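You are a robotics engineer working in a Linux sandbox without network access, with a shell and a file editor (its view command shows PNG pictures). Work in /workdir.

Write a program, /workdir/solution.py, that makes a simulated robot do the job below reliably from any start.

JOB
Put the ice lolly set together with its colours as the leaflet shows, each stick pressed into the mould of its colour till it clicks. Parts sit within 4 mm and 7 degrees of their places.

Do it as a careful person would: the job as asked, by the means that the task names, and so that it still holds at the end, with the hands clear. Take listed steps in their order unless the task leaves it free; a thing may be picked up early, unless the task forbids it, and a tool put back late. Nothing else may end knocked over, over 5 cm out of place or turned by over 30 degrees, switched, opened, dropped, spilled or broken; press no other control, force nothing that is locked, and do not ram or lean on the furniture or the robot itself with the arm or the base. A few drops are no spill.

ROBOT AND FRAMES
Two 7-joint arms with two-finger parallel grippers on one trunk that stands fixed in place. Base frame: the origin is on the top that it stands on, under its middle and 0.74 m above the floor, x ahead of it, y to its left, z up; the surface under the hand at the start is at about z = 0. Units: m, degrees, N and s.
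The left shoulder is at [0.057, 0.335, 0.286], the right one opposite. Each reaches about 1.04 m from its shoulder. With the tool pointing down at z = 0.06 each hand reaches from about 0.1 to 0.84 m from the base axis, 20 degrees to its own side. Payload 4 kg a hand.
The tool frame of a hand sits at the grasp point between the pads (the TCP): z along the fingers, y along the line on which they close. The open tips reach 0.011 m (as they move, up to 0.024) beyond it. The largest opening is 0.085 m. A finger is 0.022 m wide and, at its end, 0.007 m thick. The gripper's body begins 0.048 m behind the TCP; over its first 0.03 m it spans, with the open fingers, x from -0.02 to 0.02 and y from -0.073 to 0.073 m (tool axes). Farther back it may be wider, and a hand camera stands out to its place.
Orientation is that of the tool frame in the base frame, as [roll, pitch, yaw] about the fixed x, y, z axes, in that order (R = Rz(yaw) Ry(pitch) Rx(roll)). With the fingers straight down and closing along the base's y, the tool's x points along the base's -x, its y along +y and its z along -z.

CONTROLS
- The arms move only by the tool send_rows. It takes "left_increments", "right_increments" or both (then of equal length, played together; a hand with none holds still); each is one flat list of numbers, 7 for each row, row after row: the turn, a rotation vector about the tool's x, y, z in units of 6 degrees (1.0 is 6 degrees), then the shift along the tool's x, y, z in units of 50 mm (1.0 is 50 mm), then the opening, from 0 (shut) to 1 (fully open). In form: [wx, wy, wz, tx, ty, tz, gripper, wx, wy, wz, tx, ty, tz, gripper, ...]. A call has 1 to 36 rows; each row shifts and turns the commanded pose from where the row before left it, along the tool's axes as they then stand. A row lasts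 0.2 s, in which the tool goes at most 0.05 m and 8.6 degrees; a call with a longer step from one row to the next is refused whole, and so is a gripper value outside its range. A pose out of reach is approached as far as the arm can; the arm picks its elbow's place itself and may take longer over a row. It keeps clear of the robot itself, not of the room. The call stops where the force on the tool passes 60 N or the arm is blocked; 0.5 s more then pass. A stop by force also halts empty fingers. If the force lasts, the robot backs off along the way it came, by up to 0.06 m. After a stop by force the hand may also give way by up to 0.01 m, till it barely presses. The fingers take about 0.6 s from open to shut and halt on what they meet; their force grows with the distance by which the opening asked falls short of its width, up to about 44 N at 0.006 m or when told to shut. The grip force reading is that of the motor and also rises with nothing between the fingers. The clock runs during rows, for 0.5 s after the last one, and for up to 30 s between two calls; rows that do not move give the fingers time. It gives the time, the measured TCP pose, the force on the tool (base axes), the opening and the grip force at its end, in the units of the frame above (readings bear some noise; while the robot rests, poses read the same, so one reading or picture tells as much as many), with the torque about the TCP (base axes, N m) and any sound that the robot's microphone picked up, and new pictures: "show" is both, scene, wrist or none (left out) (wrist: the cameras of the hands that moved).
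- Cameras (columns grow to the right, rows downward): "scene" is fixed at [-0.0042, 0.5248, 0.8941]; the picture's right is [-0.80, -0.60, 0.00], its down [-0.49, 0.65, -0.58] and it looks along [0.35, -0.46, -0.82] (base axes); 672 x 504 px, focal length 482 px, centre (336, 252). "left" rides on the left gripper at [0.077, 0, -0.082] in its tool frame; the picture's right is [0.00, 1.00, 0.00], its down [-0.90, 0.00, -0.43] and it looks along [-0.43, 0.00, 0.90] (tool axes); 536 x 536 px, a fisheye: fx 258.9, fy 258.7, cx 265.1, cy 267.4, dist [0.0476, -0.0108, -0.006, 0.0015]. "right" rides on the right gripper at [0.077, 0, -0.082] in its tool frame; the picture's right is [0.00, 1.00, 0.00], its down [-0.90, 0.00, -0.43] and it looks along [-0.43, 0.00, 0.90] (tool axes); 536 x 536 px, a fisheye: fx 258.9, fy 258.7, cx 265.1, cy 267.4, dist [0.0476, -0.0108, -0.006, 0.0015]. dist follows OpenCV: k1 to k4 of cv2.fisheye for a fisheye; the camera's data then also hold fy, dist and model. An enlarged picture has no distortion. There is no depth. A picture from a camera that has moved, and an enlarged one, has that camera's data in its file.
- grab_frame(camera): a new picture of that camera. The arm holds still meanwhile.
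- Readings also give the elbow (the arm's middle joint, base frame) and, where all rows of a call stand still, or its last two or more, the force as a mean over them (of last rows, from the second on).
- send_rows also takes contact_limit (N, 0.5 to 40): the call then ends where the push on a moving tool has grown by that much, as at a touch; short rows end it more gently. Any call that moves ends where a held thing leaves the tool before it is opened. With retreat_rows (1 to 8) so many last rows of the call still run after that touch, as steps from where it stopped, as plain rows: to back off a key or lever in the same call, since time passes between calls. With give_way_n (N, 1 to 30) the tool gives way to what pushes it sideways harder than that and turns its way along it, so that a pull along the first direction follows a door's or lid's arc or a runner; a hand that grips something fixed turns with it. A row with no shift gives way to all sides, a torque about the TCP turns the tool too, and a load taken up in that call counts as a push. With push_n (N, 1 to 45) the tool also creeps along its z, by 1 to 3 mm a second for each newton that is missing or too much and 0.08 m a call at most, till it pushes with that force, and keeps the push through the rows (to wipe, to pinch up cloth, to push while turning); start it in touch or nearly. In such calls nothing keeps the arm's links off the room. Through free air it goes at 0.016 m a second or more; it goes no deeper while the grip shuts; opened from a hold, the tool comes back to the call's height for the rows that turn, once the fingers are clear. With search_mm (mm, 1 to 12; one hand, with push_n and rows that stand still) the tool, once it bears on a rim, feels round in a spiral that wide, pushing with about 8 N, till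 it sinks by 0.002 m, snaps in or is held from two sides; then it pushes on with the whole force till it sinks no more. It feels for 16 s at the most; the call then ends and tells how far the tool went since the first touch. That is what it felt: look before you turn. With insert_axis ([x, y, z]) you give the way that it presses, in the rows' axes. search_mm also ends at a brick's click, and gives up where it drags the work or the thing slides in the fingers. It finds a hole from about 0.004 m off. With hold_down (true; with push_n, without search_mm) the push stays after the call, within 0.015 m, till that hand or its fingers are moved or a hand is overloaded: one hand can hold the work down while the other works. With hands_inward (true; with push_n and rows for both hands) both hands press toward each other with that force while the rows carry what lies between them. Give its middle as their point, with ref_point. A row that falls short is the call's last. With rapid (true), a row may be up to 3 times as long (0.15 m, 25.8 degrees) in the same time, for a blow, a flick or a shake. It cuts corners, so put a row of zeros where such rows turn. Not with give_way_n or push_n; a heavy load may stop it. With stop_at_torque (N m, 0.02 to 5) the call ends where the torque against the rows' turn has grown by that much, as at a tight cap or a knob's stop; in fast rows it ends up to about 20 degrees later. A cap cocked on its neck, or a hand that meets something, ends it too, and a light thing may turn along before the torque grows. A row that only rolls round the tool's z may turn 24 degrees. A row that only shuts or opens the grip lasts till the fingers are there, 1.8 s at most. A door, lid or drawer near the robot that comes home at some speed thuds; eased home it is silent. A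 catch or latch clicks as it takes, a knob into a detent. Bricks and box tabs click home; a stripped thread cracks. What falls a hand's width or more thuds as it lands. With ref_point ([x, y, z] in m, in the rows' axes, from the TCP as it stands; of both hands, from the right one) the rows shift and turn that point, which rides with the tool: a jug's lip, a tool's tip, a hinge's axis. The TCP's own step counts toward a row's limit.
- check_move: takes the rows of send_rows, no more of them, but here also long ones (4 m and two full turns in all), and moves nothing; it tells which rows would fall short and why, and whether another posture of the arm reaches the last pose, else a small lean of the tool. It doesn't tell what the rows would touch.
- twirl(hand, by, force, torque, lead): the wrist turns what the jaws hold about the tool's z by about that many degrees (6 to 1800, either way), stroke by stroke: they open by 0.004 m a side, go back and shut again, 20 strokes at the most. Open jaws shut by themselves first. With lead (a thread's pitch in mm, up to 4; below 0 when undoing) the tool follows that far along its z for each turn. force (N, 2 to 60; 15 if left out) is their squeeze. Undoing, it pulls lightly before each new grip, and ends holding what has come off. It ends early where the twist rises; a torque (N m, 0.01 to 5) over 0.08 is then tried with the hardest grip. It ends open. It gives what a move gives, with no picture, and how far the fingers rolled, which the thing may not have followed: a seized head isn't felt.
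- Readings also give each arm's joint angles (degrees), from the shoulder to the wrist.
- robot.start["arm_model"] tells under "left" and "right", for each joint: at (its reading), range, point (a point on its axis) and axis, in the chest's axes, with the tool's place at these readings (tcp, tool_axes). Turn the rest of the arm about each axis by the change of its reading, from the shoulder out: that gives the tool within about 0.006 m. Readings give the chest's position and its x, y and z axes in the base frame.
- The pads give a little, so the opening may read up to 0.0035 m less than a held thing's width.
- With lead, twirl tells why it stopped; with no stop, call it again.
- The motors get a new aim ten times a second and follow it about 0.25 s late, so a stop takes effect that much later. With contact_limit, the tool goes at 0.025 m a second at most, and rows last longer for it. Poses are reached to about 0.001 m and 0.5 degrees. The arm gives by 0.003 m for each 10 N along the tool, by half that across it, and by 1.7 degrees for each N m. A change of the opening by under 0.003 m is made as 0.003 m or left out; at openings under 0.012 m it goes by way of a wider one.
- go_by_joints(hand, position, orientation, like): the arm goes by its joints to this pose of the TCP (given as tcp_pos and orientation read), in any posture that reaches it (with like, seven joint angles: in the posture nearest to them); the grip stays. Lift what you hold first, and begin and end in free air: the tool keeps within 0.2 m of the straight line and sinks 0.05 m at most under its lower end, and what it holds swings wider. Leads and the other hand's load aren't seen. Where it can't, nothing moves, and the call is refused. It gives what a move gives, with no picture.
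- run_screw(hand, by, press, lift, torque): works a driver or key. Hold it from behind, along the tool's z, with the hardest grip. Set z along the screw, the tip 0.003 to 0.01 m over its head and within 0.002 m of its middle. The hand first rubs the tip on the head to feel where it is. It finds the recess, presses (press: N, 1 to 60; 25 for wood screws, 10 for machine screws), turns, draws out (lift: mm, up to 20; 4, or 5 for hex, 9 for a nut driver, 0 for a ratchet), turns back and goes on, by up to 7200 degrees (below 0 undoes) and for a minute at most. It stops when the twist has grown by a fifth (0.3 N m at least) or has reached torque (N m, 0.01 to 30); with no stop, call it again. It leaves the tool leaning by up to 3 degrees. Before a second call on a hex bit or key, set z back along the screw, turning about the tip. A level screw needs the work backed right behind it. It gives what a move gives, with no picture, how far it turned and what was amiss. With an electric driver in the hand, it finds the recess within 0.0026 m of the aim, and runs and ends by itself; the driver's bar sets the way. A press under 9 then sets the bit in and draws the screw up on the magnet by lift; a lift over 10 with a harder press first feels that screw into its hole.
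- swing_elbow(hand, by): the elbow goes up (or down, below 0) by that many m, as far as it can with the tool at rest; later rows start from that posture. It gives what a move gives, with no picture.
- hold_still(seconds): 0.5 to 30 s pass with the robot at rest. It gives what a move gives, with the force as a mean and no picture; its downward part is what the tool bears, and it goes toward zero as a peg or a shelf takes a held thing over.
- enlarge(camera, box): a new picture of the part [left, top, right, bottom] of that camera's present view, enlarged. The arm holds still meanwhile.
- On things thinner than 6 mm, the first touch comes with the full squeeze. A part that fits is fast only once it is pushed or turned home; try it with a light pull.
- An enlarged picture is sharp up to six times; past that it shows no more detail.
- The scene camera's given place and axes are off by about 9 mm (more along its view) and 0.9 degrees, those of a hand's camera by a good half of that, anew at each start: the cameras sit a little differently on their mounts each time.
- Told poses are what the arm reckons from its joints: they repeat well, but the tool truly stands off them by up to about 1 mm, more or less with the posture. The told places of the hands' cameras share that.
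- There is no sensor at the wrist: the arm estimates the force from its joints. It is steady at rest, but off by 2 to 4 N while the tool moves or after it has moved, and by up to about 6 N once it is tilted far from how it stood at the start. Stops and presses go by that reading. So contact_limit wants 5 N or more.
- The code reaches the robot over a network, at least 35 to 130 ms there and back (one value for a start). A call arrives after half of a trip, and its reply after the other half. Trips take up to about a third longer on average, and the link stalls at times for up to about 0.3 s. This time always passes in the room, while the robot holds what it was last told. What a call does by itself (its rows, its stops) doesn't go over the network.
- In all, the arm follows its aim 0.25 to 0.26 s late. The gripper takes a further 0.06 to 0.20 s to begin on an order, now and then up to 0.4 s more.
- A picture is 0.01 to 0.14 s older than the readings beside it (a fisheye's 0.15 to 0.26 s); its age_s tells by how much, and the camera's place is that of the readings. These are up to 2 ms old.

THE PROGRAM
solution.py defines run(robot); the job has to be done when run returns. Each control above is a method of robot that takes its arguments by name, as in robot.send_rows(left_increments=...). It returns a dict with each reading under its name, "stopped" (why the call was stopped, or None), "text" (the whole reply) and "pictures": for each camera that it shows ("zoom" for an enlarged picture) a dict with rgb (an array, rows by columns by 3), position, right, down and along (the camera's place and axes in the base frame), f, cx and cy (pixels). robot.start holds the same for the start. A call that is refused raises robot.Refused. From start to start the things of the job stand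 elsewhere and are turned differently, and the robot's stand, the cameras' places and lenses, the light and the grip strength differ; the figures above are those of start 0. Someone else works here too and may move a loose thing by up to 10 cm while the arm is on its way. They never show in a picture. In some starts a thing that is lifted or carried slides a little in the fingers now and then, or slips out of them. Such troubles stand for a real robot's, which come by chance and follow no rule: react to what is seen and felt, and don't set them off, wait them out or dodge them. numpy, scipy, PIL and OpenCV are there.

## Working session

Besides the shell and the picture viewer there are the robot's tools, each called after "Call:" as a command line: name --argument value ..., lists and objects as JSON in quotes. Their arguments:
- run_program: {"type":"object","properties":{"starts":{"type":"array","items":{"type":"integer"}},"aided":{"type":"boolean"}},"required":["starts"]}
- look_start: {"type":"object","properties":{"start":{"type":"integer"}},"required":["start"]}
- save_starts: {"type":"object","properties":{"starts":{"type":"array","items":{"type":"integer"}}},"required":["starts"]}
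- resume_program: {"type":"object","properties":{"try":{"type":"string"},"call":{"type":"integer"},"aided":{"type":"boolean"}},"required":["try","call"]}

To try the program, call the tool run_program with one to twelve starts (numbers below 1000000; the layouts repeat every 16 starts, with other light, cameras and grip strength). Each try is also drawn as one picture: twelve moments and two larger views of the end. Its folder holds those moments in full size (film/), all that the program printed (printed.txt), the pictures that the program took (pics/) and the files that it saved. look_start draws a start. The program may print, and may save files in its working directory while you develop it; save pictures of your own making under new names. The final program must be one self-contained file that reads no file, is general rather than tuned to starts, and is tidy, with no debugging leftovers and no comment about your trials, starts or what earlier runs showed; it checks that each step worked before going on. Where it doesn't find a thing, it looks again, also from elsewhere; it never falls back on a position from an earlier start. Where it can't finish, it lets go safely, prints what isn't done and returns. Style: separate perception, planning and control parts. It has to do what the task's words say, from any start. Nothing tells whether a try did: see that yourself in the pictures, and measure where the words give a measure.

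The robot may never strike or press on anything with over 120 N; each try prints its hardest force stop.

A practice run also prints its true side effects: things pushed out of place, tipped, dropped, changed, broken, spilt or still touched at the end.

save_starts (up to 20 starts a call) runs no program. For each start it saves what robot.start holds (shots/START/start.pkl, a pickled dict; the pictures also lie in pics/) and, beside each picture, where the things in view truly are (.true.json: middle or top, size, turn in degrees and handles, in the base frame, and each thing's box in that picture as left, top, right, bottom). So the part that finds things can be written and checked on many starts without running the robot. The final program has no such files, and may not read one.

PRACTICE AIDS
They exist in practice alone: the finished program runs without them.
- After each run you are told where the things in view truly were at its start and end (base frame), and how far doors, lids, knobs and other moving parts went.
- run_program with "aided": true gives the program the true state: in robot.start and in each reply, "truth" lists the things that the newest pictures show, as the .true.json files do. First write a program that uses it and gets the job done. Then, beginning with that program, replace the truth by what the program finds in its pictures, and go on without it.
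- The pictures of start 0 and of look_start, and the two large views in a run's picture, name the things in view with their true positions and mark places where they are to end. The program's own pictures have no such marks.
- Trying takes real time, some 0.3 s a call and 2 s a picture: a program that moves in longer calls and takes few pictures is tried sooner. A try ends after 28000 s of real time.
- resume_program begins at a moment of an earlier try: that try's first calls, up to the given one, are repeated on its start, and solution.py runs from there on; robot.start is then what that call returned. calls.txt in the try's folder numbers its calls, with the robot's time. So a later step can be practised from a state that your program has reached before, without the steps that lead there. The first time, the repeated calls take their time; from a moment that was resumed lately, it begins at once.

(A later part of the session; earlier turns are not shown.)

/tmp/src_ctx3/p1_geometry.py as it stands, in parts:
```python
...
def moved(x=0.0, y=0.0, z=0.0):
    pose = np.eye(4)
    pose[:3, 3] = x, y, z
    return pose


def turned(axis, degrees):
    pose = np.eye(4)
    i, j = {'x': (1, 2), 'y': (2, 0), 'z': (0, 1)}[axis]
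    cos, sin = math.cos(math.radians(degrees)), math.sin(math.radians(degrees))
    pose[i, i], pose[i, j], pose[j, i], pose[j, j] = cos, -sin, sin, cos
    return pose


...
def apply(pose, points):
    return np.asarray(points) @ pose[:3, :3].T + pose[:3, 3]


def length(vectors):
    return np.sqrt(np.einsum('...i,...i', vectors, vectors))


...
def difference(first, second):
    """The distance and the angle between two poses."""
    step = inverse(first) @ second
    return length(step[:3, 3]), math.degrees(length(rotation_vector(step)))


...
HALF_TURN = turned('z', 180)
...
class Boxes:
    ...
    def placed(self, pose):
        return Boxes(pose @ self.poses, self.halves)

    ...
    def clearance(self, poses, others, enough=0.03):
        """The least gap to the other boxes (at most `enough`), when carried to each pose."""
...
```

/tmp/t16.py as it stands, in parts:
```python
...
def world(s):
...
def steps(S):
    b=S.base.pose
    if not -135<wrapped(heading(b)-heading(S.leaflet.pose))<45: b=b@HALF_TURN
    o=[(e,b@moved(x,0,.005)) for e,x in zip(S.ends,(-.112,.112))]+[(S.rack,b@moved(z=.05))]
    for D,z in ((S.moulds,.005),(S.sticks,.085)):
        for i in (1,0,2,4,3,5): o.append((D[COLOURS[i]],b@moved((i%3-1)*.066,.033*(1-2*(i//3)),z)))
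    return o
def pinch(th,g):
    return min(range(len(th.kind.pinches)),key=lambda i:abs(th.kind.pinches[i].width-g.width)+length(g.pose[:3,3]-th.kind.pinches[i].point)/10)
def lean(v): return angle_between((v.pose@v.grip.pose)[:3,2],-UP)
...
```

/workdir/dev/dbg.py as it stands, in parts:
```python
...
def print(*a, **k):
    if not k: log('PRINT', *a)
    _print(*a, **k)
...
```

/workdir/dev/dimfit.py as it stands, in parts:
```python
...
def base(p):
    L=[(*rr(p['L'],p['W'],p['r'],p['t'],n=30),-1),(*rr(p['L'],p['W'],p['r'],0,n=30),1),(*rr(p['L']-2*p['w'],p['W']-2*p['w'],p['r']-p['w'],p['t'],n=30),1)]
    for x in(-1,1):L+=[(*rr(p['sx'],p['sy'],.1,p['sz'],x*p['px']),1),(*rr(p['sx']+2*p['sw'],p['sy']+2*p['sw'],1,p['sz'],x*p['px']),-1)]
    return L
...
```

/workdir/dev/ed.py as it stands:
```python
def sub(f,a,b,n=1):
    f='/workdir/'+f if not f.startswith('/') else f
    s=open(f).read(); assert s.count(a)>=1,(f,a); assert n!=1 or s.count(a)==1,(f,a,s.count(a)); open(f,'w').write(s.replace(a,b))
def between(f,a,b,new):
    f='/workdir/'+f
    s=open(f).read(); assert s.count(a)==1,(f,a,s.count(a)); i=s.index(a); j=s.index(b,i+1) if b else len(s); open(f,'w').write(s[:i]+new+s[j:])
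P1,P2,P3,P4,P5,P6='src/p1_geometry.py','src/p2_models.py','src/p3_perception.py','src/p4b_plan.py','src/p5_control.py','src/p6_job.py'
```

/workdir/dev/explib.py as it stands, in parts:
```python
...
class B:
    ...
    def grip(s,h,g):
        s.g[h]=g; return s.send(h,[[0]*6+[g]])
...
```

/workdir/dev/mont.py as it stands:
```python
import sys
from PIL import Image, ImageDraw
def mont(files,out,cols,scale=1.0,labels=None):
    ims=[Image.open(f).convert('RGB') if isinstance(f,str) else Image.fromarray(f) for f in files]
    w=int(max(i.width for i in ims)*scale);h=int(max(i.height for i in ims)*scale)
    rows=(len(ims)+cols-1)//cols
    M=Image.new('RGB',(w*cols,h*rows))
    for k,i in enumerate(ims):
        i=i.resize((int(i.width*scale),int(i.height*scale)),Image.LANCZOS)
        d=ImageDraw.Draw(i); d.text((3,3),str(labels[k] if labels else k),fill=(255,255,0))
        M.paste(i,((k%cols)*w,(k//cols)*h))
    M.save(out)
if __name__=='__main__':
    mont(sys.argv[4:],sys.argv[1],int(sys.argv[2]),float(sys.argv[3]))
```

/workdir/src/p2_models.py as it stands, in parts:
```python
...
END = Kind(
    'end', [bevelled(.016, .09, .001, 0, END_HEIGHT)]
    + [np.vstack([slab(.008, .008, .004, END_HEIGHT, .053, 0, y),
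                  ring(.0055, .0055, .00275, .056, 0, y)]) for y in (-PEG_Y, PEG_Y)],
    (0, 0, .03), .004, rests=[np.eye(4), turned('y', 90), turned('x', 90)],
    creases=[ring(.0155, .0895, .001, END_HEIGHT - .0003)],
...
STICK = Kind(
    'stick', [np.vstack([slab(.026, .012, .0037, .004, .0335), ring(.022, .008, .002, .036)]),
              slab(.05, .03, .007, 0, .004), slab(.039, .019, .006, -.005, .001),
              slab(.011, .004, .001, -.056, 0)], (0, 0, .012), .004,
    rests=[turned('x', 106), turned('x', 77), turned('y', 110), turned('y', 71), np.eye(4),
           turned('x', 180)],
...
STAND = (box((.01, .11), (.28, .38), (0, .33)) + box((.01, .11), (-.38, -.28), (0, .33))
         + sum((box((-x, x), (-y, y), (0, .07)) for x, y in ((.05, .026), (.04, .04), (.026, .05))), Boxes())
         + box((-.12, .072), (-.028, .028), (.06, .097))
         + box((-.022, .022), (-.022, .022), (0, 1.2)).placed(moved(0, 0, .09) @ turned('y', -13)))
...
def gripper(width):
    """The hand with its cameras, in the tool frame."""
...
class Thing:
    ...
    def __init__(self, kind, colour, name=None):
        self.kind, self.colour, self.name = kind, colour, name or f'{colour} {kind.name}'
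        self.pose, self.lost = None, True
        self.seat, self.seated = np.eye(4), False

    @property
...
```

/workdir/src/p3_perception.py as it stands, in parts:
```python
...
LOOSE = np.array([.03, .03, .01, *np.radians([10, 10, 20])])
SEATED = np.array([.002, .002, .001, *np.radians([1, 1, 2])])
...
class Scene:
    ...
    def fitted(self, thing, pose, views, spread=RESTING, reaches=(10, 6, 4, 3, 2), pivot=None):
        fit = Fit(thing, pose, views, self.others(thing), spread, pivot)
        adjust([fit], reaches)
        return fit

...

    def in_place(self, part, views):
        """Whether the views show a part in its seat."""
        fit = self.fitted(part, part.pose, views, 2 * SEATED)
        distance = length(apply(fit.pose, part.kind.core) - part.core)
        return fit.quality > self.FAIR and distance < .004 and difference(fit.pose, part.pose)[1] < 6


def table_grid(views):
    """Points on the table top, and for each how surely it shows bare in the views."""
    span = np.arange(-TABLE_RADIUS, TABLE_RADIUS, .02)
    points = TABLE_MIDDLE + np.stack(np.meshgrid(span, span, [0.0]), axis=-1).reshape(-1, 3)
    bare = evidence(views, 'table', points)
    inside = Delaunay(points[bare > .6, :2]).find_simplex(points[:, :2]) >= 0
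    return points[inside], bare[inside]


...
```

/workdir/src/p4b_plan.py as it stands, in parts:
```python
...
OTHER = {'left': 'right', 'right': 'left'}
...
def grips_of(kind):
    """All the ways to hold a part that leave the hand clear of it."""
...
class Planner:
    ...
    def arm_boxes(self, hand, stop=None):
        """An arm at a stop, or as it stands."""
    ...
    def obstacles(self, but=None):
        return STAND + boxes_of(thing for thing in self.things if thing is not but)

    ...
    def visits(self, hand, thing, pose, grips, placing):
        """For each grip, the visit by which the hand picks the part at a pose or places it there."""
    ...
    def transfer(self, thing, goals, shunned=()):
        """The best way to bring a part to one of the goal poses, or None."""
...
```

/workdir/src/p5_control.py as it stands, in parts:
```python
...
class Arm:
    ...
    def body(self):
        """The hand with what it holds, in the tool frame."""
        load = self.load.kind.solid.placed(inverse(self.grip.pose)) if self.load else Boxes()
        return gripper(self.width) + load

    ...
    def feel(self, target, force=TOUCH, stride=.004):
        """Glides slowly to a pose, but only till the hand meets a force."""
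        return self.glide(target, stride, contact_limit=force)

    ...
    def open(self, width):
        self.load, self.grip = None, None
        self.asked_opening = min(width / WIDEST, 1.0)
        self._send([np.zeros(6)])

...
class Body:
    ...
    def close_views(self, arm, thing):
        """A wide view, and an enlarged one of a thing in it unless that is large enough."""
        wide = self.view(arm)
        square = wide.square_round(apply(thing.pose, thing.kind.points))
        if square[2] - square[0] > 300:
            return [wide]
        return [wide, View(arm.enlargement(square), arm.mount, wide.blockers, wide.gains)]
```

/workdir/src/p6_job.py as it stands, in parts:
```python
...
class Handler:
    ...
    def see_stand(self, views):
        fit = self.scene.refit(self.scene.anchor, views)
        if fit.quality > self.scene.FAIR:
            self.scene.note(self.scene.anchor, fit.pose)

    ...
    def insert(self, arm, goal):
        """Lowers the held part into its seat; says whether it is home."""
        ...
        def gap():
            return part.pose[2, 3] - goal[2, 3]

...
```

```bash
cd /workdir; cat src/p5_control.py src/p6_job.py
```

```text
# ======================================================================================
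# Control
# ======================================================================================

TOUCH = 6.0


class Arm:
    """One arm with its gripper and camera. `readings` is shared by both arms."""

    def __init__(self, robot, hand, readings):
        self.robot, self.hand, self.readings = robot, hand, readings
        self.mount = Slack(.006, .6)
        self.asked_opening = 1.0
        self.load, self.grip = None, None

    @property
    def pose(self):
        pose = moved(*self.readings[f'{self.hand}_tcp_pos'])
        pose[:3, :3] = Rotation.from_euler(
            'xyz', self.readings[f'{self.hand}_orientation'], degrees=True).as_matrix()
        return pose

    @property
    def joints(self):
        return np.array(self.readings[f'{self.hand}_joint angles'])

    @property
    def width(self):
        return min(max(self.readings[f'{self.hand}_gripper_width'], 0.0), WIDEST)

    def body(self):
        """The hand with what it holds, in the tool frame."""
        load = self.load.kind.solid.placed(inverse(self.grip.pose)) if self.load else Boxes()
        return gripper(self.width) + load

    def grips(self, width):
        """Whether the shut fingers stand as far apart as a thing of that width holds them."""
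        return max(.0015, width - .006) < self.width < width + .006

    def _note(self, reply):
        self.readings.update({key: value for key, value in reply.items() if key != 'pictures'})
        if self.load:
            self.load.pose = self.pose @ inverse(self.grip.pose)
            if self.width < max(.0015, self.grip.width - .008):
                dropped, self.load, self.grip = self.load, None, None
                dropped.lost = True
                raise Trouble(f'the {dropped.name} slipped out of the {self.hand} hand')
        return reply

    def _send(self, steps, **options):
        rows = [float(number) for step in steps for number in (*step, self.asked_opening)]
        return self._note(self.robot.send_rows(**{f'{self.hand}_increments': rows}, **options))

    def travel(self, stop):
        """Goes by the joints to a stop."""
        orientation = Rotation.from_matrix(stop.pose[:3, :3]).as_euler('xyz', degrees=True)
        try:
            self._note(self.robot.go_by_joints(hand=self.hand, position=stop.pose[:3, 3].tolist(),
                                               orientation=orientation.tolist(), like=stop.joints.tolist()))
        except self.robot.Refused as refusal:
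            raise Trouble(f'the {self.hand} arm refuses a way: {refusal}') from refusal
        if difference(self.pose, stop.pose)[0] > .02:
            raise Trouble(f'the {self.hand} arm was stopped on its way')

    def glide(self, target, stride=0.02, **options):
        """Goes straight to a pose, by a stride and a turn to match in each row."""
        way = inverse(self.pose) @ target
        turn = rotation_vector(way)
        count = min(36, math.ceil(max(length(way[:3, 3]) / stride, math.degrees(length(turn)) / min(5, 1000 * stride), 1)))
        steps = [(*np.degrees(turn / count) / 6,
                  *Rotation.from_rotvec(-turn * row / count).apply(way[:3, 3]) / count / .05)
                 for row in range(count)]
        return self._send(steps, **options)

    def settle(self, target, tolerance=0.0003):
        """Glides to a pose, and again until the readings agree with it."""
        for _ in range(4):
            distance, angle = difference(self.pose, target)
            if distance < tolerance and angle < 1000 * tolerance:
                break
            self.glide(target)
        if difference(self.pose, target)[0] > .004:
            raise Trouble(f'the {self.hand} arm does not get where it should')

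    def feel(self, target, force=TOUCH, stride=.004):
        """Glides slowly to a pose, but only till the hand meets a force."""
        return self.glide(target, stride, contact_limit=force)

    def ease(self, target):
        """Goes slowly and exactly to a pose; says whether it got there without being held up."""
        for _ in range(3):
            stopped = self.feel(target, 8, .002)['stopped']
            distance = difference(self.pose, target)[0]
            if stopped or not .0005 < distance < .0022:
                break
        return not stopped and distance < .0022

    def wriggle(self, force):
        """Presses straight down while feeling round for the way in."""
        return self._send([np.zeros(6)] * 2, push_n=force, search_mm=4, insert_axis=(-self.pose[2, :3]).tolist())

    def open(self, width):
        self.load, self.grip = None, None
        self.asked_opening = min(width / WIDEST, 1.0)
        self._send([np.zeros(6)])

    def shut(self):
        self.asked_opening = 0.0
        self._send([np.zeros(6)] * 2)

    def hold(self, thing, pose):
        """Notes that the fingers hold a thing, which now has that pose."""
        self.load, thing.pose = thing, pose
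        self.grip = Grip(inverse(pose) @ self.pose, self.width, self.width, 0)

    def picture(self):
        return self.robot.grab_frame(camera=self.hand)['pictures'][self.hand]

    def enlargement(self, square):
        return self.robot.enlarge(camera=self.hand, box=square)['pictures']['zoom']


class Body:
    """Both arms, each moved along planned ways."""

    def __init__(self, robot, things):
        readings = dict(robot.start)
        self.arms = {hand: Arm(robot, hand, readings) for hand in SIDE}
        self.planner = Planner(robot.start, self.arms, things)

    def go(self, arm, stop):
        if difference(arm.pose, stop.pose)[0] > .002 or np.abs(arm.joints - stop.joints).max() > 10:
            for waypoint in self.planner.route(arm.hand, stop):
                arm.travel(waypoint)

    def park(self, arm):
        self.go(arm, self.planner.parking[arm.hand])

    def go_alone(self, arm, stop):
        self.park(self.arms[OTHER[arm.hand]])
        self.go(arm, stop)

    def view(self, arm, picture=None):
        blockers = STAND + gripper(arm.width).placed(arm.pose) + self.planner.arm_boxes(OTHER[arm.hand])
        return View(picture or arm.picture(), arm.mount, blockers)

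    def close_views(self, arm, thing):
        """A wide view, and an enlarged one of a thing in it unless that is large enough."""
        wide = self.view(arm)
        square = wide.square_round(apply(thing.pose, thing.kind.points))
        if square[2] - square[0] > 300:
            return [wide]
        return [wide, View(arm.enlargement(square), arm.mount, wide.blockers, wide.gains)]


# ======================================================================================
# The job
# ======================================================================================

# From where the left hand first looks round, and its wrist's roll there; the right one mirrors it.
LOOKOUTS = ((.47, .24, .37, 120), (.45, -.02, .37, 40), (.25, .22, .36, -40), (.22, -.02, .33, -120))
# How far above its seat each kind of part first meets what takes it.
ENTRIES = {END: .010, RACK: .011, MOULD: .050, STICK: .056}


class Scout:
    """Moves the hands' cameras about to find things."""

    def __init__(self, body, scene):
        self.body, self.scene, self.planner = body, scene, body.planner
        self.table = None

    def look_round(self, start):
        """Views of the whole table from high above."""
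        body = self.body
        views = [body.view(arm, start['pictures'][hand]) for hand, arm in body.arms.items()]
        for arm in body.arms.values():
            arm.glide(moved(z=max(LOOKOUTS[0][2] - arm.pose[2, 3], 0)) @ arm.pose, .04)
        self.planner.choose_parking(0)
        for hand in ('right', 'left'):
            arm = body.arms[hand]
            for x, y, z, roll in LOOKOUTS:
                place = np.array([x, SIDE[hand] * y, z])
                way = place - self.planner.linkages[hand].shoulder
                yaw = math.degrees(math.atan2(way[1], way[0])) + 180 - SIDE[hand] * roll
                stop = self.planner.best_stop(hand, [pointing_down(place, yaw)])
                if stop:
                    body.go_alone(arm, stop)
                    views.append(body.view(arm))
            body.park(arm)
            views.append(body.view(arm))
        return views

    def look_at(self, point, height=.2, count=2):
        """Views of a point from several sides, by whichever hand is better placed."""
        views = []
        for hand in sorted(SIDE, key=lambda hand: (self.body.arms[hand].load is not None,
                                                   length(point - self.body.arms[hand].pose[:3, 3]))):
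            while len(views) < count:
                stop = self.planner.viewpoint(hand, point, height, [view.pose[:3, 3] for view in views])
                if stop is None:
                    break
                arm = self.body.arms[hand]
                if arm.load is None and arm.width < WIDEST - .005:
                    self.body.go_alone(arm, stop)
                    arm.open(WIDEST)
                self.body.go_alone(arm, stop)
                views.append(self.body.view(arm))
        return views

    def survey(self, start):
        """Finds everything; returns the colours of the six places as the leaflet shows them."""
        scene = self.scene
        views = self.look_round(start)
        scene.find_landmarks(views)
        self.table = table_grid(views)
        for thing in scene.landmarks:
            if thing.lost:
                self.locate(thing, views)
        self.planner.choose_parking(60)
        for part in scene.parts:
            if part.lost:
                scene.find(part, views, scene.SURE)
        for part in scene.parts:
            if part.lost:
                self.locate(part, views)
        for _ in range(3):
            order = scene.colour_order(views)
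            if order:
                return order
            views = self.look_at(apply(scene.leaflet.pose, KEY_PATCHES.mean(0) - [0, .06, 0]))
        raise Trouble('the colours on the leaflet cannot be made out')

    def locate(self, thing, views):
        """Looks where a thing seems to be, else where least was seen; adds what it sees to the views."""
        scene, points = self.scene, self.table[0]
        remoteness = 1.0 if thing.pose is None else 1 + (length(points[:, :2] - thing.core[:2]) / .1) ** 2
        for gone in [part for part in scene.parts if part.seated] if thing.seated else [thing]:
            gone.pose = None
        tried = np.zeros(len(points))
        for attempt in range(14):
            fit = scene.best_fit(thing, views, anywhere=attempt > 1) if views else None
            spot = apply(fit.pose, thing.kind.core) if fit and fit.quality > .2 else None
            seen = spot is not None and exposure(views, spot[None], fit.others)[0]
            if spot is not None and fit.quality > (scene.GOOD if seen > 4 else scene.SURE) and seen > .6:
                scene.note(thing, fit.pose)
                return
            if spot is None or seen > 8 or tried[length(points - spot).argmin()] > 1.5:
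                boxes = scene.others(thing)
                covered = (STAND + boxes).distances(points + .01 * UP).min(1) < .012
                need = (exposure(views, points + .01 * UP, boxes) + .05 + 2 * tried) * remoteness
                spot = points[np.where(covered, np.inf, need).argmin()]
            tried += np.exp(-(length(points[:, :2] - spot[:2]) / .08) ** 2)
            views += self.look_at(spot, .24 if thing.kind.cell < .005 else .3)
        raise Trouble(f'the {thing.name} is nowhere to be seen')

    def find_lost(self):
        views = []
        for thing in self.scene.things:
            if thing.lost:
                self.locate(thing, views)

    def look(self, arm, part):
        """Views of a part from where the hand is, in which all things nearby have to be where they were."""
        scene, views = self.scene, self.body.close_views(arm, part)
        loads = [other.load for other in self.body.arms.values()]
        absent = scene.absent([thing for thing in scene.things
                               if thing not in loads and (thing is scene.anchor or not thing.seated)], views[0])
        for thing in absent:
            thing.lost = True
        if absent:
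            raise Trouble(f'the {absent[0].name} is not where it was')
        return views


class Handler:
    """Picks parts up, passes them from hand to hand, and puts them in their places."""

    def __init__(self, body, scene, scout):
        self.body, self.scene, self.scout, self.planner = body, scene, scout, body.planner

    def close_in(self, arm, part, grip):
        """Takes the last step to a part and shuts the fingers on it; else backs off."""
        target = part.pose @ grip.pose
        arm.feel(target)
        if difference(arm.pose, target)[0] < .005:
            arm.shut()
            if arm.grips(grip.width):
                return
        arm.open(grip.opening)
        arm.glide(arm.pose @ moved(z=-BACK_OFF))
        raise Trouble(f'the {arm.hand} hand missed the {part.name}')

    def pick(self, part, visit):
        arm, grip, scene = self.body.arms[visit.hand], visit.grip, self.scene
        arm.open(grip.opening)
        self.body.go_alone(arm, visit.stop)
        views = []
        for back in (BACK_OFF / 2, BACK_OFF / 5):
            views += self.scout.look(arm, part)
            fit = scene.refit(part, views)
            if fit.quality < scene.FAIR:
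                part.lost = True
                raise Trouble(f'the {part.name} does not lie as it seemed')
            part.pose = fit.pose
            if not self.planner.visits(arm.hand, part, part.pose, [grip], False)[0]:
                raise Trouble(f'the {part.name} needs another grip')
            arm.settle(part.pose @ grip.pose @ moved(z=-back), .0006)
        self.close_in(arm, part, grip)
        arm.hold(part, part.pose)
        arm.glide(moved(z=PICK_LIFT) @ arm.pose, .015)

    def check_hold(self, arm, views, spread=PINCHED):
        """Sees how the part really sits in the fingers."""
        fit = self.scene.held_fit(arm.load, arm.pose, views, spread)
        if fit.quality < self.scene.FAIR:
            raise Trouble(f'it is unclear how the {arm.load.name} sits in the {arm.hand} hand')
        arm.hold(arm.load, fit.pose)

    def hand_over(self, part, handover):
        body, grip = self.body, handover.taking.grip
        taker, giver = body.arms[handover.taking.hand], body.arms[OTHER[handover.taking.hand]]
        body.go_alone(giver, handover.stop)
        taker.open(grip.opening)
        body.go(taker, handover.taking.stop)
        views = body.close_views(giver, part)
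        for back in (BACK_OFF / 2, BACK_OFF / 5):
            views += body.close_views(taker, part)
            self.check_hold(giver, views, ASKEW)
            if not self.planner.hands_fit(giver.grip, grip, .002):
                raise Trouble(f'the {part.name} has shifted in the {giver.hand} hand')
            taker.settle(part.pose @ grip.pose @ moved(z=-back), .0006)
        self.close_in(taker, part, grip)
        taker.hold(part, part.pose)
        giver.open(giver.width + HANDOVER_SLACK)
        giver.glide(giver.pose @ moved(z=-BACK_OFF))

    def see_stand(self, views):
        fit = self.scene.refit(self.scene.anchor, views)
        if fit.quality > self.scene.FAIR:
            self.scene.note(self.scene.anchor, fit.pose)

    def aim(self, arm, goal):
        """Looks at the held part and at its seat; returns the goal as it now appears."""
        scene, part, views = self.scene, arm.load, self.scout.look(arm, arm.load)
        self.check_hold(arm, views)
        if part is not scene.rack:
            self.see_stand(views)
        seat = scene.base.pose @ part.seat
        if part.kind is STICK:
            mould = scene.moulds[part.colour]
            fit = scene.fitted(mould, mould.pose, views, SEATED)
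            if fit.quality > scene.FAIR:
                seat[:2, 3] = apply(fit.pose, MOULD_HEIGHT * UP)[:2]
        goal = nearest_twin(seat, goal)
        if not self.planner.visits(arm.hand, part, goal, [arm.grip], True)[0]:
            raise Trouble(f'the {part.name} cannot go in as it is held')
        return goal

    def insert(self, arm, goal):
        """Lowers the held part into its seat; says whether it is home."""
        part = arm.load

        def gap():
            return part.pose[2, 3] - goal[2, 3]

        if part.kind is END:
            above, *way = self.planner.hooking_way(arm, goal, goal[:3, 3] - self.scene.base.core)
            arm.settle(above)
            return all(map(arm.ease, way)) and arm.feel(moved(z=-.005) @ arm.pose, stride=.002) and gap() < .002
        arm.feel(moved(z=-.004) @ goal @ arm.grip.pose)
        if gap() > (.004 if part.kind is not STICK else .012):
            arm.wriggle(10)
            arm.feel(moved(z=-.004 - gap()) @ arm.pose)
        if part.kind is not STICK:
            return gap() < .004
        return gap() < .012 and any('click' in arm.feel(moved(z=-.02) @ arm.pose, force, .002)['text']
                                    for force in (25, 38))

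    def let_go(self, arm):
        arm.open(arm.width + RELEASE_SLACK)
        arm.glide(arm.pose @ moved(z=-BACK_OFF))

    def fit_in(self, part, visit):
        arm, goal, entry, scene = self.body.arms[visit.hand], visit.pose, ENTRIES[part.kind], self.scene
        beside = part is scene.rack and self.planner.stop_beside(arm.hand, visit.stop, goal)
        if beside:
            self.body.go_alone(arm, beside)
            self.see_stand(self.scout.look(arm, scene.base))
        self.body.go_alone(arm, visit.stop)
        for rise in (.014, .006):
            goal = self.aim(arm, goal)
            arm.settle(moved(z=entry + rise) @ goal @ arm.grip.pose)
        if not self.insert(arm, goal):
            arm.glide(moved(z=goal[2, 3] + PLACE_LIFT - part.pose[2, 3]) @ arm.pose, .01)
            raise Trouble(f'the {part.name} did not go home')
        self.let_go(arm)
        part.seated, part.pose = True, scene.base.pose @ part.seat
        if not scene.in_place(part, self.body.close_views(arm, part)):
            part.seated, part.lost = False, True
            raise Trouble(f'the {part.name} does not sit in its place')

    def lay_down(self, part, visit):
        arm = self.body.arms[visit.hand]
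        self.body.go_alone(arm, visit.stop)
        self.check_hold(arm, self.scout.look(arm, part), ASKEW)
        arm.settle(moved(z=.012) @ visit.pose @ arm.grip.pose, .001)
        arm.feel(moved(z=-.002) @ visit.pose @ arm.grip.pose, stride=.002)
        self.let_go(arm)
        part.pose = visit.pose


class Job:
    """Builds the set in the leaflet's order."""

    def __init__(self, robot):
        self.robot, self.scene = robot, Scene()
        self.body = Body(robot, self.scene.things)
        self.planner = self.body.planner
        self.scout = Scout(self.body, self.scene)
        self.handler = Handler(self.body, self.scene, self.scout)

    def bring(self, part, goals, put):
        """Works step by step, planning anew each time, till `put` has left the part at a goal."""
        shunned = []
        for _ in range(16):
            plan = None
            try:
                self.scout.find_lost()
                plan = self.planner.transfer(part, goals(), shunned)
                if plan is None:
                    return False
                if plan.picking:
                    self.handler.pick(part, plan.picking)
                elif plan.handover:
                    self.handler.hand_over(part, plan.handover)
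                else:
                    put(part, plan.placing)
                    return True
            except Trouble as trouble:
                print(f'Trying again: {trouble}.')
                if plan and plan.picking:
                    shunned.append(plan.picking)
        raise Trouble(f'the {part.name} keeps going wrong')

    def set_aside(self, part):
        return self.bring(part, lambda: self.planner.free_places(part, self.scout.table), self.handler.lay_down)

    def install(self, part):
        scene = self.scene

        def goals():
            return [scene.base.pose @ part.seat @ twin for twin in (np.eye(4), HALF_TURN)]

        for _ in range(4):
            for loose in scene.lying_on_stand():
                if loose is not part:
                    self.set_aside(loose)
            if self.bring(part, goals, self.handler.fit_in):
                return
            if not self.set_aside(part):
                break
        raise Trouble(f'there is no way to bring the {part.name} to its place')

    def build(self):
        sequence = self.scene.assign_seats(self.scout.survey(self.robot.start))
        for part in sequence:
            self.install(part)

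    def finish(self):
        for arm in self.body.arms.values():
            self.body.park(arm)


def run(robot):
    job = Job(robot)
    try:
        job.build()
    except Trouble as trouble:
        print(f'Giving up: {trouble}.')
    job.finish()
    missing = [part.name for part in job.scene.parts if not part.seated]
    print(f'Not done: {", ".join(missing)}.' if missing else 'The set is put together.')
```

```bash
cd /workdir; cat dev/dbg.py dev/build.py dev/ed.py; ls dev runs
```

```text
# ---- development harness ----
import pickle, re, time, traceback
_LOG = open('log.txt', 'w'); _T0 = time.time(); _N = [0]; _STATE = {}
np.set_printoptions(precision=1, suppress=True, linewidth=200)
def log(*a):
    print('%5.0f' % _STATE.get('t', 0), *a, file=_LOG, flush=True)
def _ps(p):
    return '(%.1f %.1f %.1f|%.1f %.1f %.1f)' % (*(p[:3, 3] * 1e3), *Rotation.from_matrix(p[:3, :3]).as_euler('xyz', degrees=True))
def _draw(view, fits):
    im = np.clip(view.image, 0, 255).astype(np.uint8)
    im = cv2.resize(im, None, fx=2, fy=2, interpolation=cv2.INTER_CUBIC)
    for f in fits:
        p, w, _ = outline(view, f.thing.kind, f.pose, 5)
        if len(p):
            for q, h in zip(view.pixels(p), view.hidden(p, f.others)):
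                if view.framing(q): cv2.circle(im, tuple(int(z) for z in ((q + .5) * 2 - .5) * 16), 16, (0, 255, 255) if h else (255, 0, 255), -1, cv2.LINE_AA, 4)
    return im
class _Robot:
    def __init__(s, r): s.r, s.start, s.Refused, s.n = r, r.start, r.Refused, 0
    def __getattr__(s, name):
        def call(**k):
            try: rep = getattr(s.r, name)(**k)
            except s.r.Refused as e:
                log('  REFUSED', name, str(e)[:200]); raise
            s.n += 1; _STATE['t'] = rep.get('time_s', _STATE.get('t', 0))
            h = k.get('hand') or k.get('camera') or ('left' if 'left_increments' in k else 'right')
            opts = {a: b for a, b in k.items() if a in ('contact_limit', 'push_n', 'search_mm')}
            heard = [l for l in rep['text'].split('\n') if 'heard' in l]
            if name not in ('grab_frame', 'enlarge') and (opts or heard or rep.get('stopped') or _STATE.get('all')):
                log('   #%d' % s.n, name[:4], h[0], opts, np.array(rep[h + '_tcp_pos']) * 1e3, 'F', np.array(rep[h + '_contact_force']), 'w%.1f' % (rep[h + '_gripper_width'] * 1e3), re.sub(r'stopped in |\(.* hand\)|;.*|the force on the tool changed by as much as was asked', '', rep.get('stopped') or '')[:90], *heard)
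            _STATE['n'] = s.n
            return rep
        return call
def _wrap(cls, name, before=None, after=None):
    old = getattr(cls, name)
    def new(self, *a, **k):
        t = time.process_time()
        if before: before(self, *a, **k)
        r = old(self, *a, **k)
        if after: after(self, r, time.process_time() - t, *a, **k)
        return r
    setattr(cls, name, new)
def _view(self, v, dt, arm, picture=None):
    if isinstance(v, list):
        if len(v) < 2: return
        v = v[1]
    _N[0] += 1; v.no = _N[0]; v.fits = []; _STATE['views'].append(v)
    for w in _STATE['views'][:-3]:
        _flush(w)
    _STATE['views'] = _STATE['views'][-3:]
    pickle.dump(dict(told=v.told, focus=v.focus, centre=v.centre, distortion=v.distortion, mount=v.mount.shift, gains=v.gains, hand=arm.hand, tool=arm.pose, width=arm.width,
                     blockers=(v.blockers.poses, v.blockers.halves), image=cv2.imencode('.png', np.clip(v.image + .5, 0, 255).astype(np.uint8))[1], load=arm.load and arm.load.name,
                     things={t.name: (t.pose, t.seated) for t in _STATE['scene'].things}, joints={h: a.joints for h, a in self.arms.items()}), _STATE['vf']); _STATE['vf'].flush()
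def _flush(v):
    if v.fits: cv2.imwrite('v%03d.jpg' % v.no, _draw(v, v.fits)[..., ::-1], [1, 80])
def _fit(tag):
    def after(self, f, dt, *a, **k):
        if f is None: return log('  ', tag, a[0].name, 'none %.1fs' % dt)
        for v in f.views[-2:]: v.fits.append(f)
        d = difference(f.pose, f.pivot @ f.from_pivot)
        log('  ', tag, f.thing.name, 'v%d' % f.views[-1].no, 'q%.2f f%.2f n%d' % (f.quality, f.firmness, len(f.misses)), _ps(f.pose), 'shift', f.shift * [1e3, 1e3, 1e3, 57.3, 57.3, 57.3, 1], '%.1fs' % dt if dt > .5 else '')
    return after
_STATE['views'] = []; _STATE['vf'] = open('views.pkl', 'wb')
_wrap(Body, 'view', after=_view); _wrap(Body, 'close_views', after=_view)
_wrap(Scene, 'refit', after=_fit('refit')); _wrap(Scene, 'held_fit', after=_fit('held')); _wrap(Scene, 'best_fit', after=_fit('best'))
_old_fitted = Scene.fitted
def _fitted(self, thing, pose, views, spread=RESTING, *a):
    f = _old_fitted(self, thing, pose, views, spread, *a)
    if spread[0] in (SEATED[0], 2 * SEATED[0]): _fit('seated')(self, f, 0)
    if a and a[0] == (8, 5, 3, 2) and len(f.misses) > 40 and f.shown > .5 and f.quality < .4: _fit('DOUBT')(self, f, 0)
    return f
Scene.fitted = _fitted
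def _pinch(th, g):
    return min(range(len(th.kind.pinches)), key=lambda i: abs(th.kind.pinches[i].width - g.width) + length(g.pose[:3, 3] - th.kind.pinches[i].point) / 10)
def _vs(th, v):
    return v and '%s p%d lean%.0f pen%.0f' % (v.hand, _pinch(th, v.grip), angle_between((v.pose @ v.grip.pose)[:3, 2], -UP), v.grip.penalty)
_wrap(Planner, 'transfer', after=lambda s, p, dt, th, *a: log('PLAN #%d' % _STATE['n'], th.name, p and ('%.1f' % p.cost, _vs(th, p.picking), p.handover and _vs(th, p.handover.taking), _vs(th, p.placing)), '%.1fs' % dt))
_wrap(Scout, 'look_at', before=lambda s, p, *a, **k: log(' look_at', p * 1e3))
_wrap(Scout, 'locate', before=lambda s, t, *a, **k: log('LOCATE', t.name))
_wrap(Handler, 'insert', before=lambda s, arm, goal: log('  insert', _ps(arm.load.pose), 'goal', _ps(goal)), after=lambda s, r, dt, arm, goal: log('  inserted', r, (arm.load.pose[:3, 3] - goal[:3, 3]) * 1e3))
_wrap(Scene, 'calibrate', after=lambda s, r, dt, views: log('  calibrated', [m.shift * [1e3, 1e3, 1e3, 57.3, 57.3, 57.3] for m in {v.mount for v in views}]))
_print = print
def print(*a, **k):
    if not k: log('PRINT', *a)
    _print(*a, **k)
_run = run
_wrap(Scene, '__init__', after=lambda s, *a: _STATE.update(scene=s))
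def run(robot):
    try:
        _run(_Robot(robot))
    except Exception:
        log(traceback.format_exc()); _print(traceback.format_exc()[-600:])
    for v in _STATE['views']: _flush(v)
    log('END real %.0f cpu %.0f' % (time.time() - _T0, time.process_time()))
import glob,sys
s=''.join(open(f).read() for f in sorted(glob.glob('/workdir/src/p*.py')))
for extra in sys.argv[1:]: s+='\n\n'+open(f'/workdir/dev/{extra}.py').read()
open('/workdir/solution.py','w').write(s)
compile(s,'solution.py','exec');print(len(s.splitlines()),'lines')
def sub(f,a,b,n=1):
    f='/workdir/'+f if not f.startswith('/') else f
    s=open(f).read(); assert s.count(a)>=1,(f,a); assert n!=1 or s.count(a)==1,(f,a,s.count(a)); open(f,'w').write(s.replace(a,b))
def between(f,a,b,new):
    f='/workdir/'+f
    s=open(f).read(); assert s.count(a)==1,(f,a,s.count(a)); i=s.index(a); j=s.index(b,i+1) if b else len(s); open(f,'w').write(s[:i]+new+s[j:])
P1,P2,P3,P4,P5,P6='src/p1_geometry.py','src/p2_models.py','src/p3_perception.py','src/p4b_plan.py','src/p5_control.py','src/p6_job.py'
dev:
build.py
colstat.py
crop.py
dbg.py
dimfit.py
ed.py
explib.py
geofit.py
geofit2.py
geofit3.py
geofit4.py
lib.py
mont.py
trust.py
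x_dims.py
x_end.py
x_survey.py

runs:
002_start1
003_start3
004_start2
005_start2
006_start2
007_start2
008_start2
009_start0
009_start1
009_start2
009_start3
009_start4
009_start5
009_start6
009_start7
010_start10
010_start11
010_start12
010_start13
010_start14
010_start15
010_start8
010_start9
011_start0
011_start2
012_start0
012_start2
012_start3
012_start9
013_start0
014_start0
014_start2
014_start3
```

```bash
cd /workdir; cat dev/lib.py; cat /tmp/t16.py
```

```text
import glob,pickle,json,sys,time
sys.path.insert(0,'/workdir/dev')
from mont import mont
for f in sorted(glob.glob('/workdir/src/p*.py')): exec(compile(open(f).read(),f,'exec'))
def tool(r,h):
    T=moved(*r[h+'_tcp_pos']);T[:3,:3]=Rotation.from_euler('xyz',r[h+'_orientation'],degrees=True).as_matrix();return T
PAL=np.array([[60,110,105],[0,200,200],[0,0,0],[128,128,128],[255,255,255],[190,150,100],[255,0,0],[255,130,0],[255,255,0],[0,220,0],[0,60,255],[170,0,220]],np.uint8)
def draw(view,fits,scale=1,crop=None):
    im=cv2.resize(np.clip(view.image,0,255).astype(np.uint8),None,fx=scale,fy=scale,interpolation=cv2.INTER_CUBIC)
    for f in fits:
        p,w,_=outline(view,f.thing.kind,f.pose,3)
        if not len(p): continue
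        hid=view.hidden(p,f.others)
        for q,h in zip(view.pixels(p),hid):
            if view.framing(q): cv2.circle(im,tuple(int(z) for z in ((q+.5)*scale-.5)*16),10+2*scale,(0,255,255) if h else (255,0,255),-1,cv2.LINE_AA,4)
    return im
KINDS={'base':BASE,'end':END,'rack':RACK,'mould':MOULD,'stick':STICK}
CENTRE={'base':.0075,'end':.028,'rack':.0135,'mould':.04,'stick':-.010}
def true_pose(t):
    k=t['name'].split()[-1]
    return moved(*t['centre'])@turned('z',t['yaw'])@turned('x',t['tilt'])@moved(z=-CENTRE[k])
def truths(s):
    out={}
    for c in ('scene','left','right'):
        for t in json.load(open(f'/workdir/shots/{s%16}/pics/000_{c}.true.json'))['things']: out[(t['name'],tuple(t['centre']))]=t
    return list(out.values())
def survey(s):
    S=pickle.load(open(glob.glob(f'/workdir/runs/0[01][09]_start{s}/survey.pkl')[0],'rb'))
    start=pickle.load(open(f'/workdir/shots/{s}/start.pkl','rb'))
    R=dict(start);arms={h:Arm(None,h,R) for h in ('left','right')};P=Planner(start,arms,[]);V=[]
    for d in S:
        R.update(d['R']);h=d['hand']
        v=View(d['pic'],arms[h].mount,STAND+gripper(arms[h].width).placed(arms[h].pose)+P.arm_boxes(OTHER[h]));v.tag=d['tag'];v.hand=h;v.pic=d['pic'];V.append(v)
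    return V,arms,P
def true_things(s):
    out=[]
    for t in truths(s):
        w=t['name'].split();k=KINDS[w[-1]];th=Thing(k,{'base':'white','rack':'white','end':'grey'}.get(w[-1],w[0]));th.pose=true_pose(t);th.truth=t;out.append(th)
    return out
def err(a,b,kind):
    c=moved(z=CENTRE[kind.name])
    return min((difference(a@c,b@r@c) for r in (np.eye(4),HALF_TURN)),key=lambda d:d[1])

def load_views(run):
    out=[None];f=open(f'/workdir/runs/{run}/views.pkl','rb');mounts={}
    while True:
        try:d=pickle.load(f)
        except EOFError:break
        v=View.__new__(View);v.told,v.focus,v.centre,v.distortion=d['told'],d['focus'],d['centre'],d['distortion']
        v.mount=mounts.setdefault(d['hand'],Slack(.006,.6));v.mount.shift=d['mount'];v.sway=Slack(.001,.15);v.blockers=Boxes(*d['blockers'])
        v.image=cv2.imdecode(d['image'],1).astype(np.float32);v.gains=d.get('gains',None)
        if v.gains is None:v.gains=balance(v.image)
        v.labels=labelled(v.image*v.gains);v.grain=math.sqrt(max(v.focus[0]/FISHEYE_FOCUS,1.0));v.d=d;v.no=len(out);v.hand=d['hand'];v.tool=d['tool'];out.append(v)
    return out
def scene_at(v):
    sc=Scene()
    for t in sc.things:t.pose,t.seated=v.d['things'][t.name];t.lost=t.pose is None
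    sc.named={t.name:t for t in sc.things}
    return sc
def ps(p): return '(%.1f %.1f %.1f|%.1f %.1f %.1f)' % (*(p[:3, 3] * 1e3), *Rotation.from_matrix(p[:3, :3]).as_euler('xyz', degrees=True))
U=np.array([1e3,1e3,1e3,57.3,57.3,57.3]);U7=np.append(U,1)
np.set_printoptions(precision=1,suppress=True,linewidth=200)
def recal(V,n0=13):
    sc=scene_at(V[n0]);S=V[1:13]
    for k in range(2):
        fits=[Fit(t,levelled(t.pose),S,sc.others(t)) for t in sc.landmarks[-3:]]
        adjust(fits,(6,4,3,2,2),[*{v.mount for v in S},*(v.sway for v in S)])
        for f in fits:f.thing.pose=f.pose
import sys;sys.path.insert(0,'/tmp')
from t11 import *
def world(s):
    start=pickle.load(open(f'/workdir/shots/{s}/start.pkl','rb'));S=Scene()
    for t,p in zip(S.things,pickle.load(open(f'/tmp/cal{s}.pkl','rb'))[2]):t.pose=p
    T=true_things(s);used=[]
    for t in S.parts:
        c=[x for x in T if x.kind is t.kind and x.colour==t.colour and x not in used]
        if c: t.pose=c[0].pose;used.append(c[0])
        elif t.pose is None: print('missing',t.name)
    R=dict(start);arms={h:Arm(None,h,R) for h in ('left','right')};P=Planner(start,arms,S.things);P.choose_parking(60)
    for h in arms: R[h+'_joint angles']=P.parking[h].joints
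    return S,P
def steps(S):
    b=S.base.pose
    if not -135<wrapped(heading(b)-heading(S.leaflet.pose))<45: b=b@HALF_TURN
    o=[(e,b@moved(x,0,.005)) for e,x in zip(S.ends,(-.112,.112))]+[(S.rack,b@moved(z=.05))]
    for D,z in ((S.moulds,.005),(S.sticks,.085)):
        for i in (1,0,2,4,3,5): o.append((D[COLOURS[i]],b@moved((i%3-1)*.066,.033*(1-2*(i//3)),z)))
    return o
def pinch(th,g):
    return min(range(len(th.kind.pinches)),key=lambda i:abs(th.kind.pinches[i].width-g.width)+length(g.pose[:3,3]-th.kind.pinches[i].point)/10)
def lean(v): return angle_between((v.pose@v.grip.pose)[:3,2],-UP)
if __name__=='__main__':
  for s in map(int,sys.argv[1:]):
    S,P=world(s);o=[];t0=time.time()
    for th,g in steps(S):
        if th.pose is None: th.pose=g;continue
        p=P.transfer(th,[g,g@HALF_TURN]);n=th.name[0]+th.kind.name[0]
        if p is None: o.append(n+' NONE %s'%sorted((round(v.cost,1),h,pinch(th,v.grip),round(lean(v))) for h in P.arms for v in P.visits(h,th,th.pose,grips_of(th.kind),False) if v)[:2])
        elif p.cost>5.5: o.append('%s %.0f %s%d/%.0f%s%s>%d/%.0f'%(n,p.cost,p.picking.hand[0],pinch(th,p.picking.grip),lean(p.picking),'S' if p.picking.grip.penalty>=3 else '','H' if p.handover else '',pinch(th,p.placing.grip),lean(p.placing)))
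        th.pose=g
    print(s,round(time.time()-t0),' | '.join(o),flush=True)
```

```bash
cd /workdir; cp /tmp/t16.py dev/t16.py; cp /tmp/t11.py dev/t11.py; mkdir -p dev/cal; cp /tmp/cal*.pkl dev/cal/; cat /tmp/t11.py | head -20
cat > /tmp/t17.py <<'E'
import sys;sys.path.insert(0,'/tmp')
from t16 import *
s=int(sys.argv[1]);kind=sys.argv[2];rest=int(sys.argv[3])
S,P=world(s);rng=np.random.default_rng(0)
st=steps(S)
for th,g in st:
    if th.kind.name==kind: break
    th.pose=g
out=[]
for k in range(int(sys.argv[4])):
    while True:
        pose=moved(rng.uniform(.25,.7),rng.uniform(-.4,.4))@turned('z',rng.uniform(0,360))@th.kind.rests[rest]
        if th.kind.solid.clearance(pose[None],P.obstacles(th))[0]>.01:break
    th.pose=pose;t0=time.time()
    p=P.transfer(th,[g,g@HALF_TURN])
    n=sum(bool(v) for h in P.arms for v in P.visits(h,th,th.pose,grips_of(th.kind),False))
    print((pose[:2,3]*1e3).round(),n,p and ('%.0f %s%d/%.0f%s>%d/%.0f'%(p.cost,p.picking.hand[0],pinch(th,p.picking.grip),lean(p.picking),'H' if p.handover else '',pinch(th,p.placing.grip),lean(p.placing))),'%.1fs'%(time.time()-t0))
E
export OMP_NUM_THREADS=1; python /tmp/t17.py 0 end 1 5; python /tmp/t17.py 0 mould 1 5;python /tmp/t17.py 0 mould 2 4; python /tmp/t17.py 0 mould 3 3
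```

```text
import sys; sys.path.insert(0,'/workdir/dev')
from lib import *
np.set_printoptions(precision=3,suppress=True,linewidth=200)
def load(s):
    V,arms,P=survey(s);S=Scene()
    V=[V[i] for i in (0,1,2,3,4,5,8,9,10,11,12,15)]
    m,sw,ps=pickle.load(open(f'/tmp/cal{s}.pkl','rb'))
    for a,x in zip(arms.values(),m):a.mount.shift=x
    for v,x in zip(V,sw):v.sway.shift=x
    for t,p in zip(S.things,ps):t.pose=p
    return V,S,arms,P
def crops(V,S,th,pose,n=3):
    c=apply(pose,th.kind.core);f=Fit(th,pose,V,S.others(th));o=[]
    W=[v for v in V if v.framing(v.pixels(c),30) and not v.hidden(c[None],Boxes())[0] and angle_between(c-v.pose[:3,3],v.pose[:3,2])<60]
    for v in sorted(W,key=lambda v:length(v.pose[:3,3]-c))[:n]:
        q=v.pixels(c);im=np.pad(draw(v,[f],2),((120,120),(120,120),(0,0)));x,y=(q*2).astype(int)+120
        o.append(im[y-110:y+110,x-110:x+110])
    return o+[np.zeros((220,220,3),np.uint8)]*(n-len(o))
if __name__=='__main__':
    ims=[]
[ 636. -373.] 8 7 r4/0H>1/15 0.3s
[ 669. -308.] 8 7 r4/0H>1/15 0.3s
[667. 374.] 8 7 l3/0H>2/15 0.3s
[639. 385.] 8 7 l3/0H>2/15 0.3s
[611. 339.] 8 7 l3/0H>2/15 0.4s
[469. 312.] 12 None 0.3s
[411.  57.] 32 7 l3/3H>1/0 0.3s
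[441.  96.] 32 7 l3/3H>1/0 0.3s
[474.  23.] 16 None 0.3s
[667. 374.] 10 6 l3/3H>1/0 0.2s
[523. 184.] 40 5 l2/12H>1/0 0.3s
[ 636. -373.] 45 5 r2/3H>1/0 0.2s
[560. -89.] 40 6 l2/12H>1/0 0.3s
[358. 301.] 12 6 l2/3H>1/0 0.2s
[523. 184.] 92 7 l3/30H>1/15 0.5s
[ 636. -373.] 50 7 r2/45H>1/0 0.3s
[385. -62.] 102 7 r3/30H>1/15 0.5s
```

```bash
cd /workdir; cat > /tmp/e1.py <<'E'
exec(open('/workdir/dev/ed.py').read())
sub(P5,"""        blockers = STAND + gripper(arm.width).placed(arm.pose) + self.planner.arm_boxes(OTHER[arm.hand])
""","""        blockers = sum(map(self.planner.arm_boxes, self.arms), STAND)
""")
between(P3,"    def in_place(self, part, views):","\n\ndef table_grid",'''    def confirm_seat(self, part, views):
        """Notes whether the views show a part in its seat, or else where they show it."""
        seat = part.pose
        fit = self.fitted(part, seat, views, LOOSE / 3)
        distance = length(apply(fit.pose, part.kind.core) - part.core)
        part.lost = fit.quality < self.FAIR
        part.seated = not part.lost and distance < .0035 and difference(fit.pose, seat)[1] < 5
        part.pose = seat if part.seated else fit.pose
''')
sub(P2,"        self.seat, self.seated = np.eye(4), False\n","        self.seat, self.seated, self.tries = np.eye(4), False, 0\n")
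sub(P6,"""        if part.kind is END:
            above,""","""        part.tries += 1
        if part.kind is END and part.tries % 2 == 0:
            above,""")
sub(P6,"""        arm.feel(moved(z=-.004) @ goal @ arm.grip.pose)
        if gap() > (.004 if part.kind is not STICK else .012):
""","""        arm.feel(moved(z=-.004) @ goal @ arm.grip.pose, stride=.0015 if part.kind is END else .004)
        if part.kind is not END and gap() > (.004 if part.kind is not STICK else .012):
""")
sub(P6,"""        part.seated, part.pose = True, scene.base.pose @ part.seat
        if not scene.in_place(part, self.body.close_views(arm, part)):
            part.seated, part.lost = False, True
            raise""","""        views = self.body.close_views(arm, part)
        if part is not scene.rack:
            self.see_stand(views)
        part.pose = scene.base.pose @ part.seat
        scene.confirm_seat(part, views)
        if not part.seated:
            raise""")
sub('dev/dbg.py',"if spread[0] in (SEATED[0], 2 * SEATED[0]): _fit","if not a and spread[0] in (SEATED[0], LOOSE[0] / 3): _fit")
E
python /tmp/e1.py; python dev/build.py dbg
```

```text
1893 lines
```

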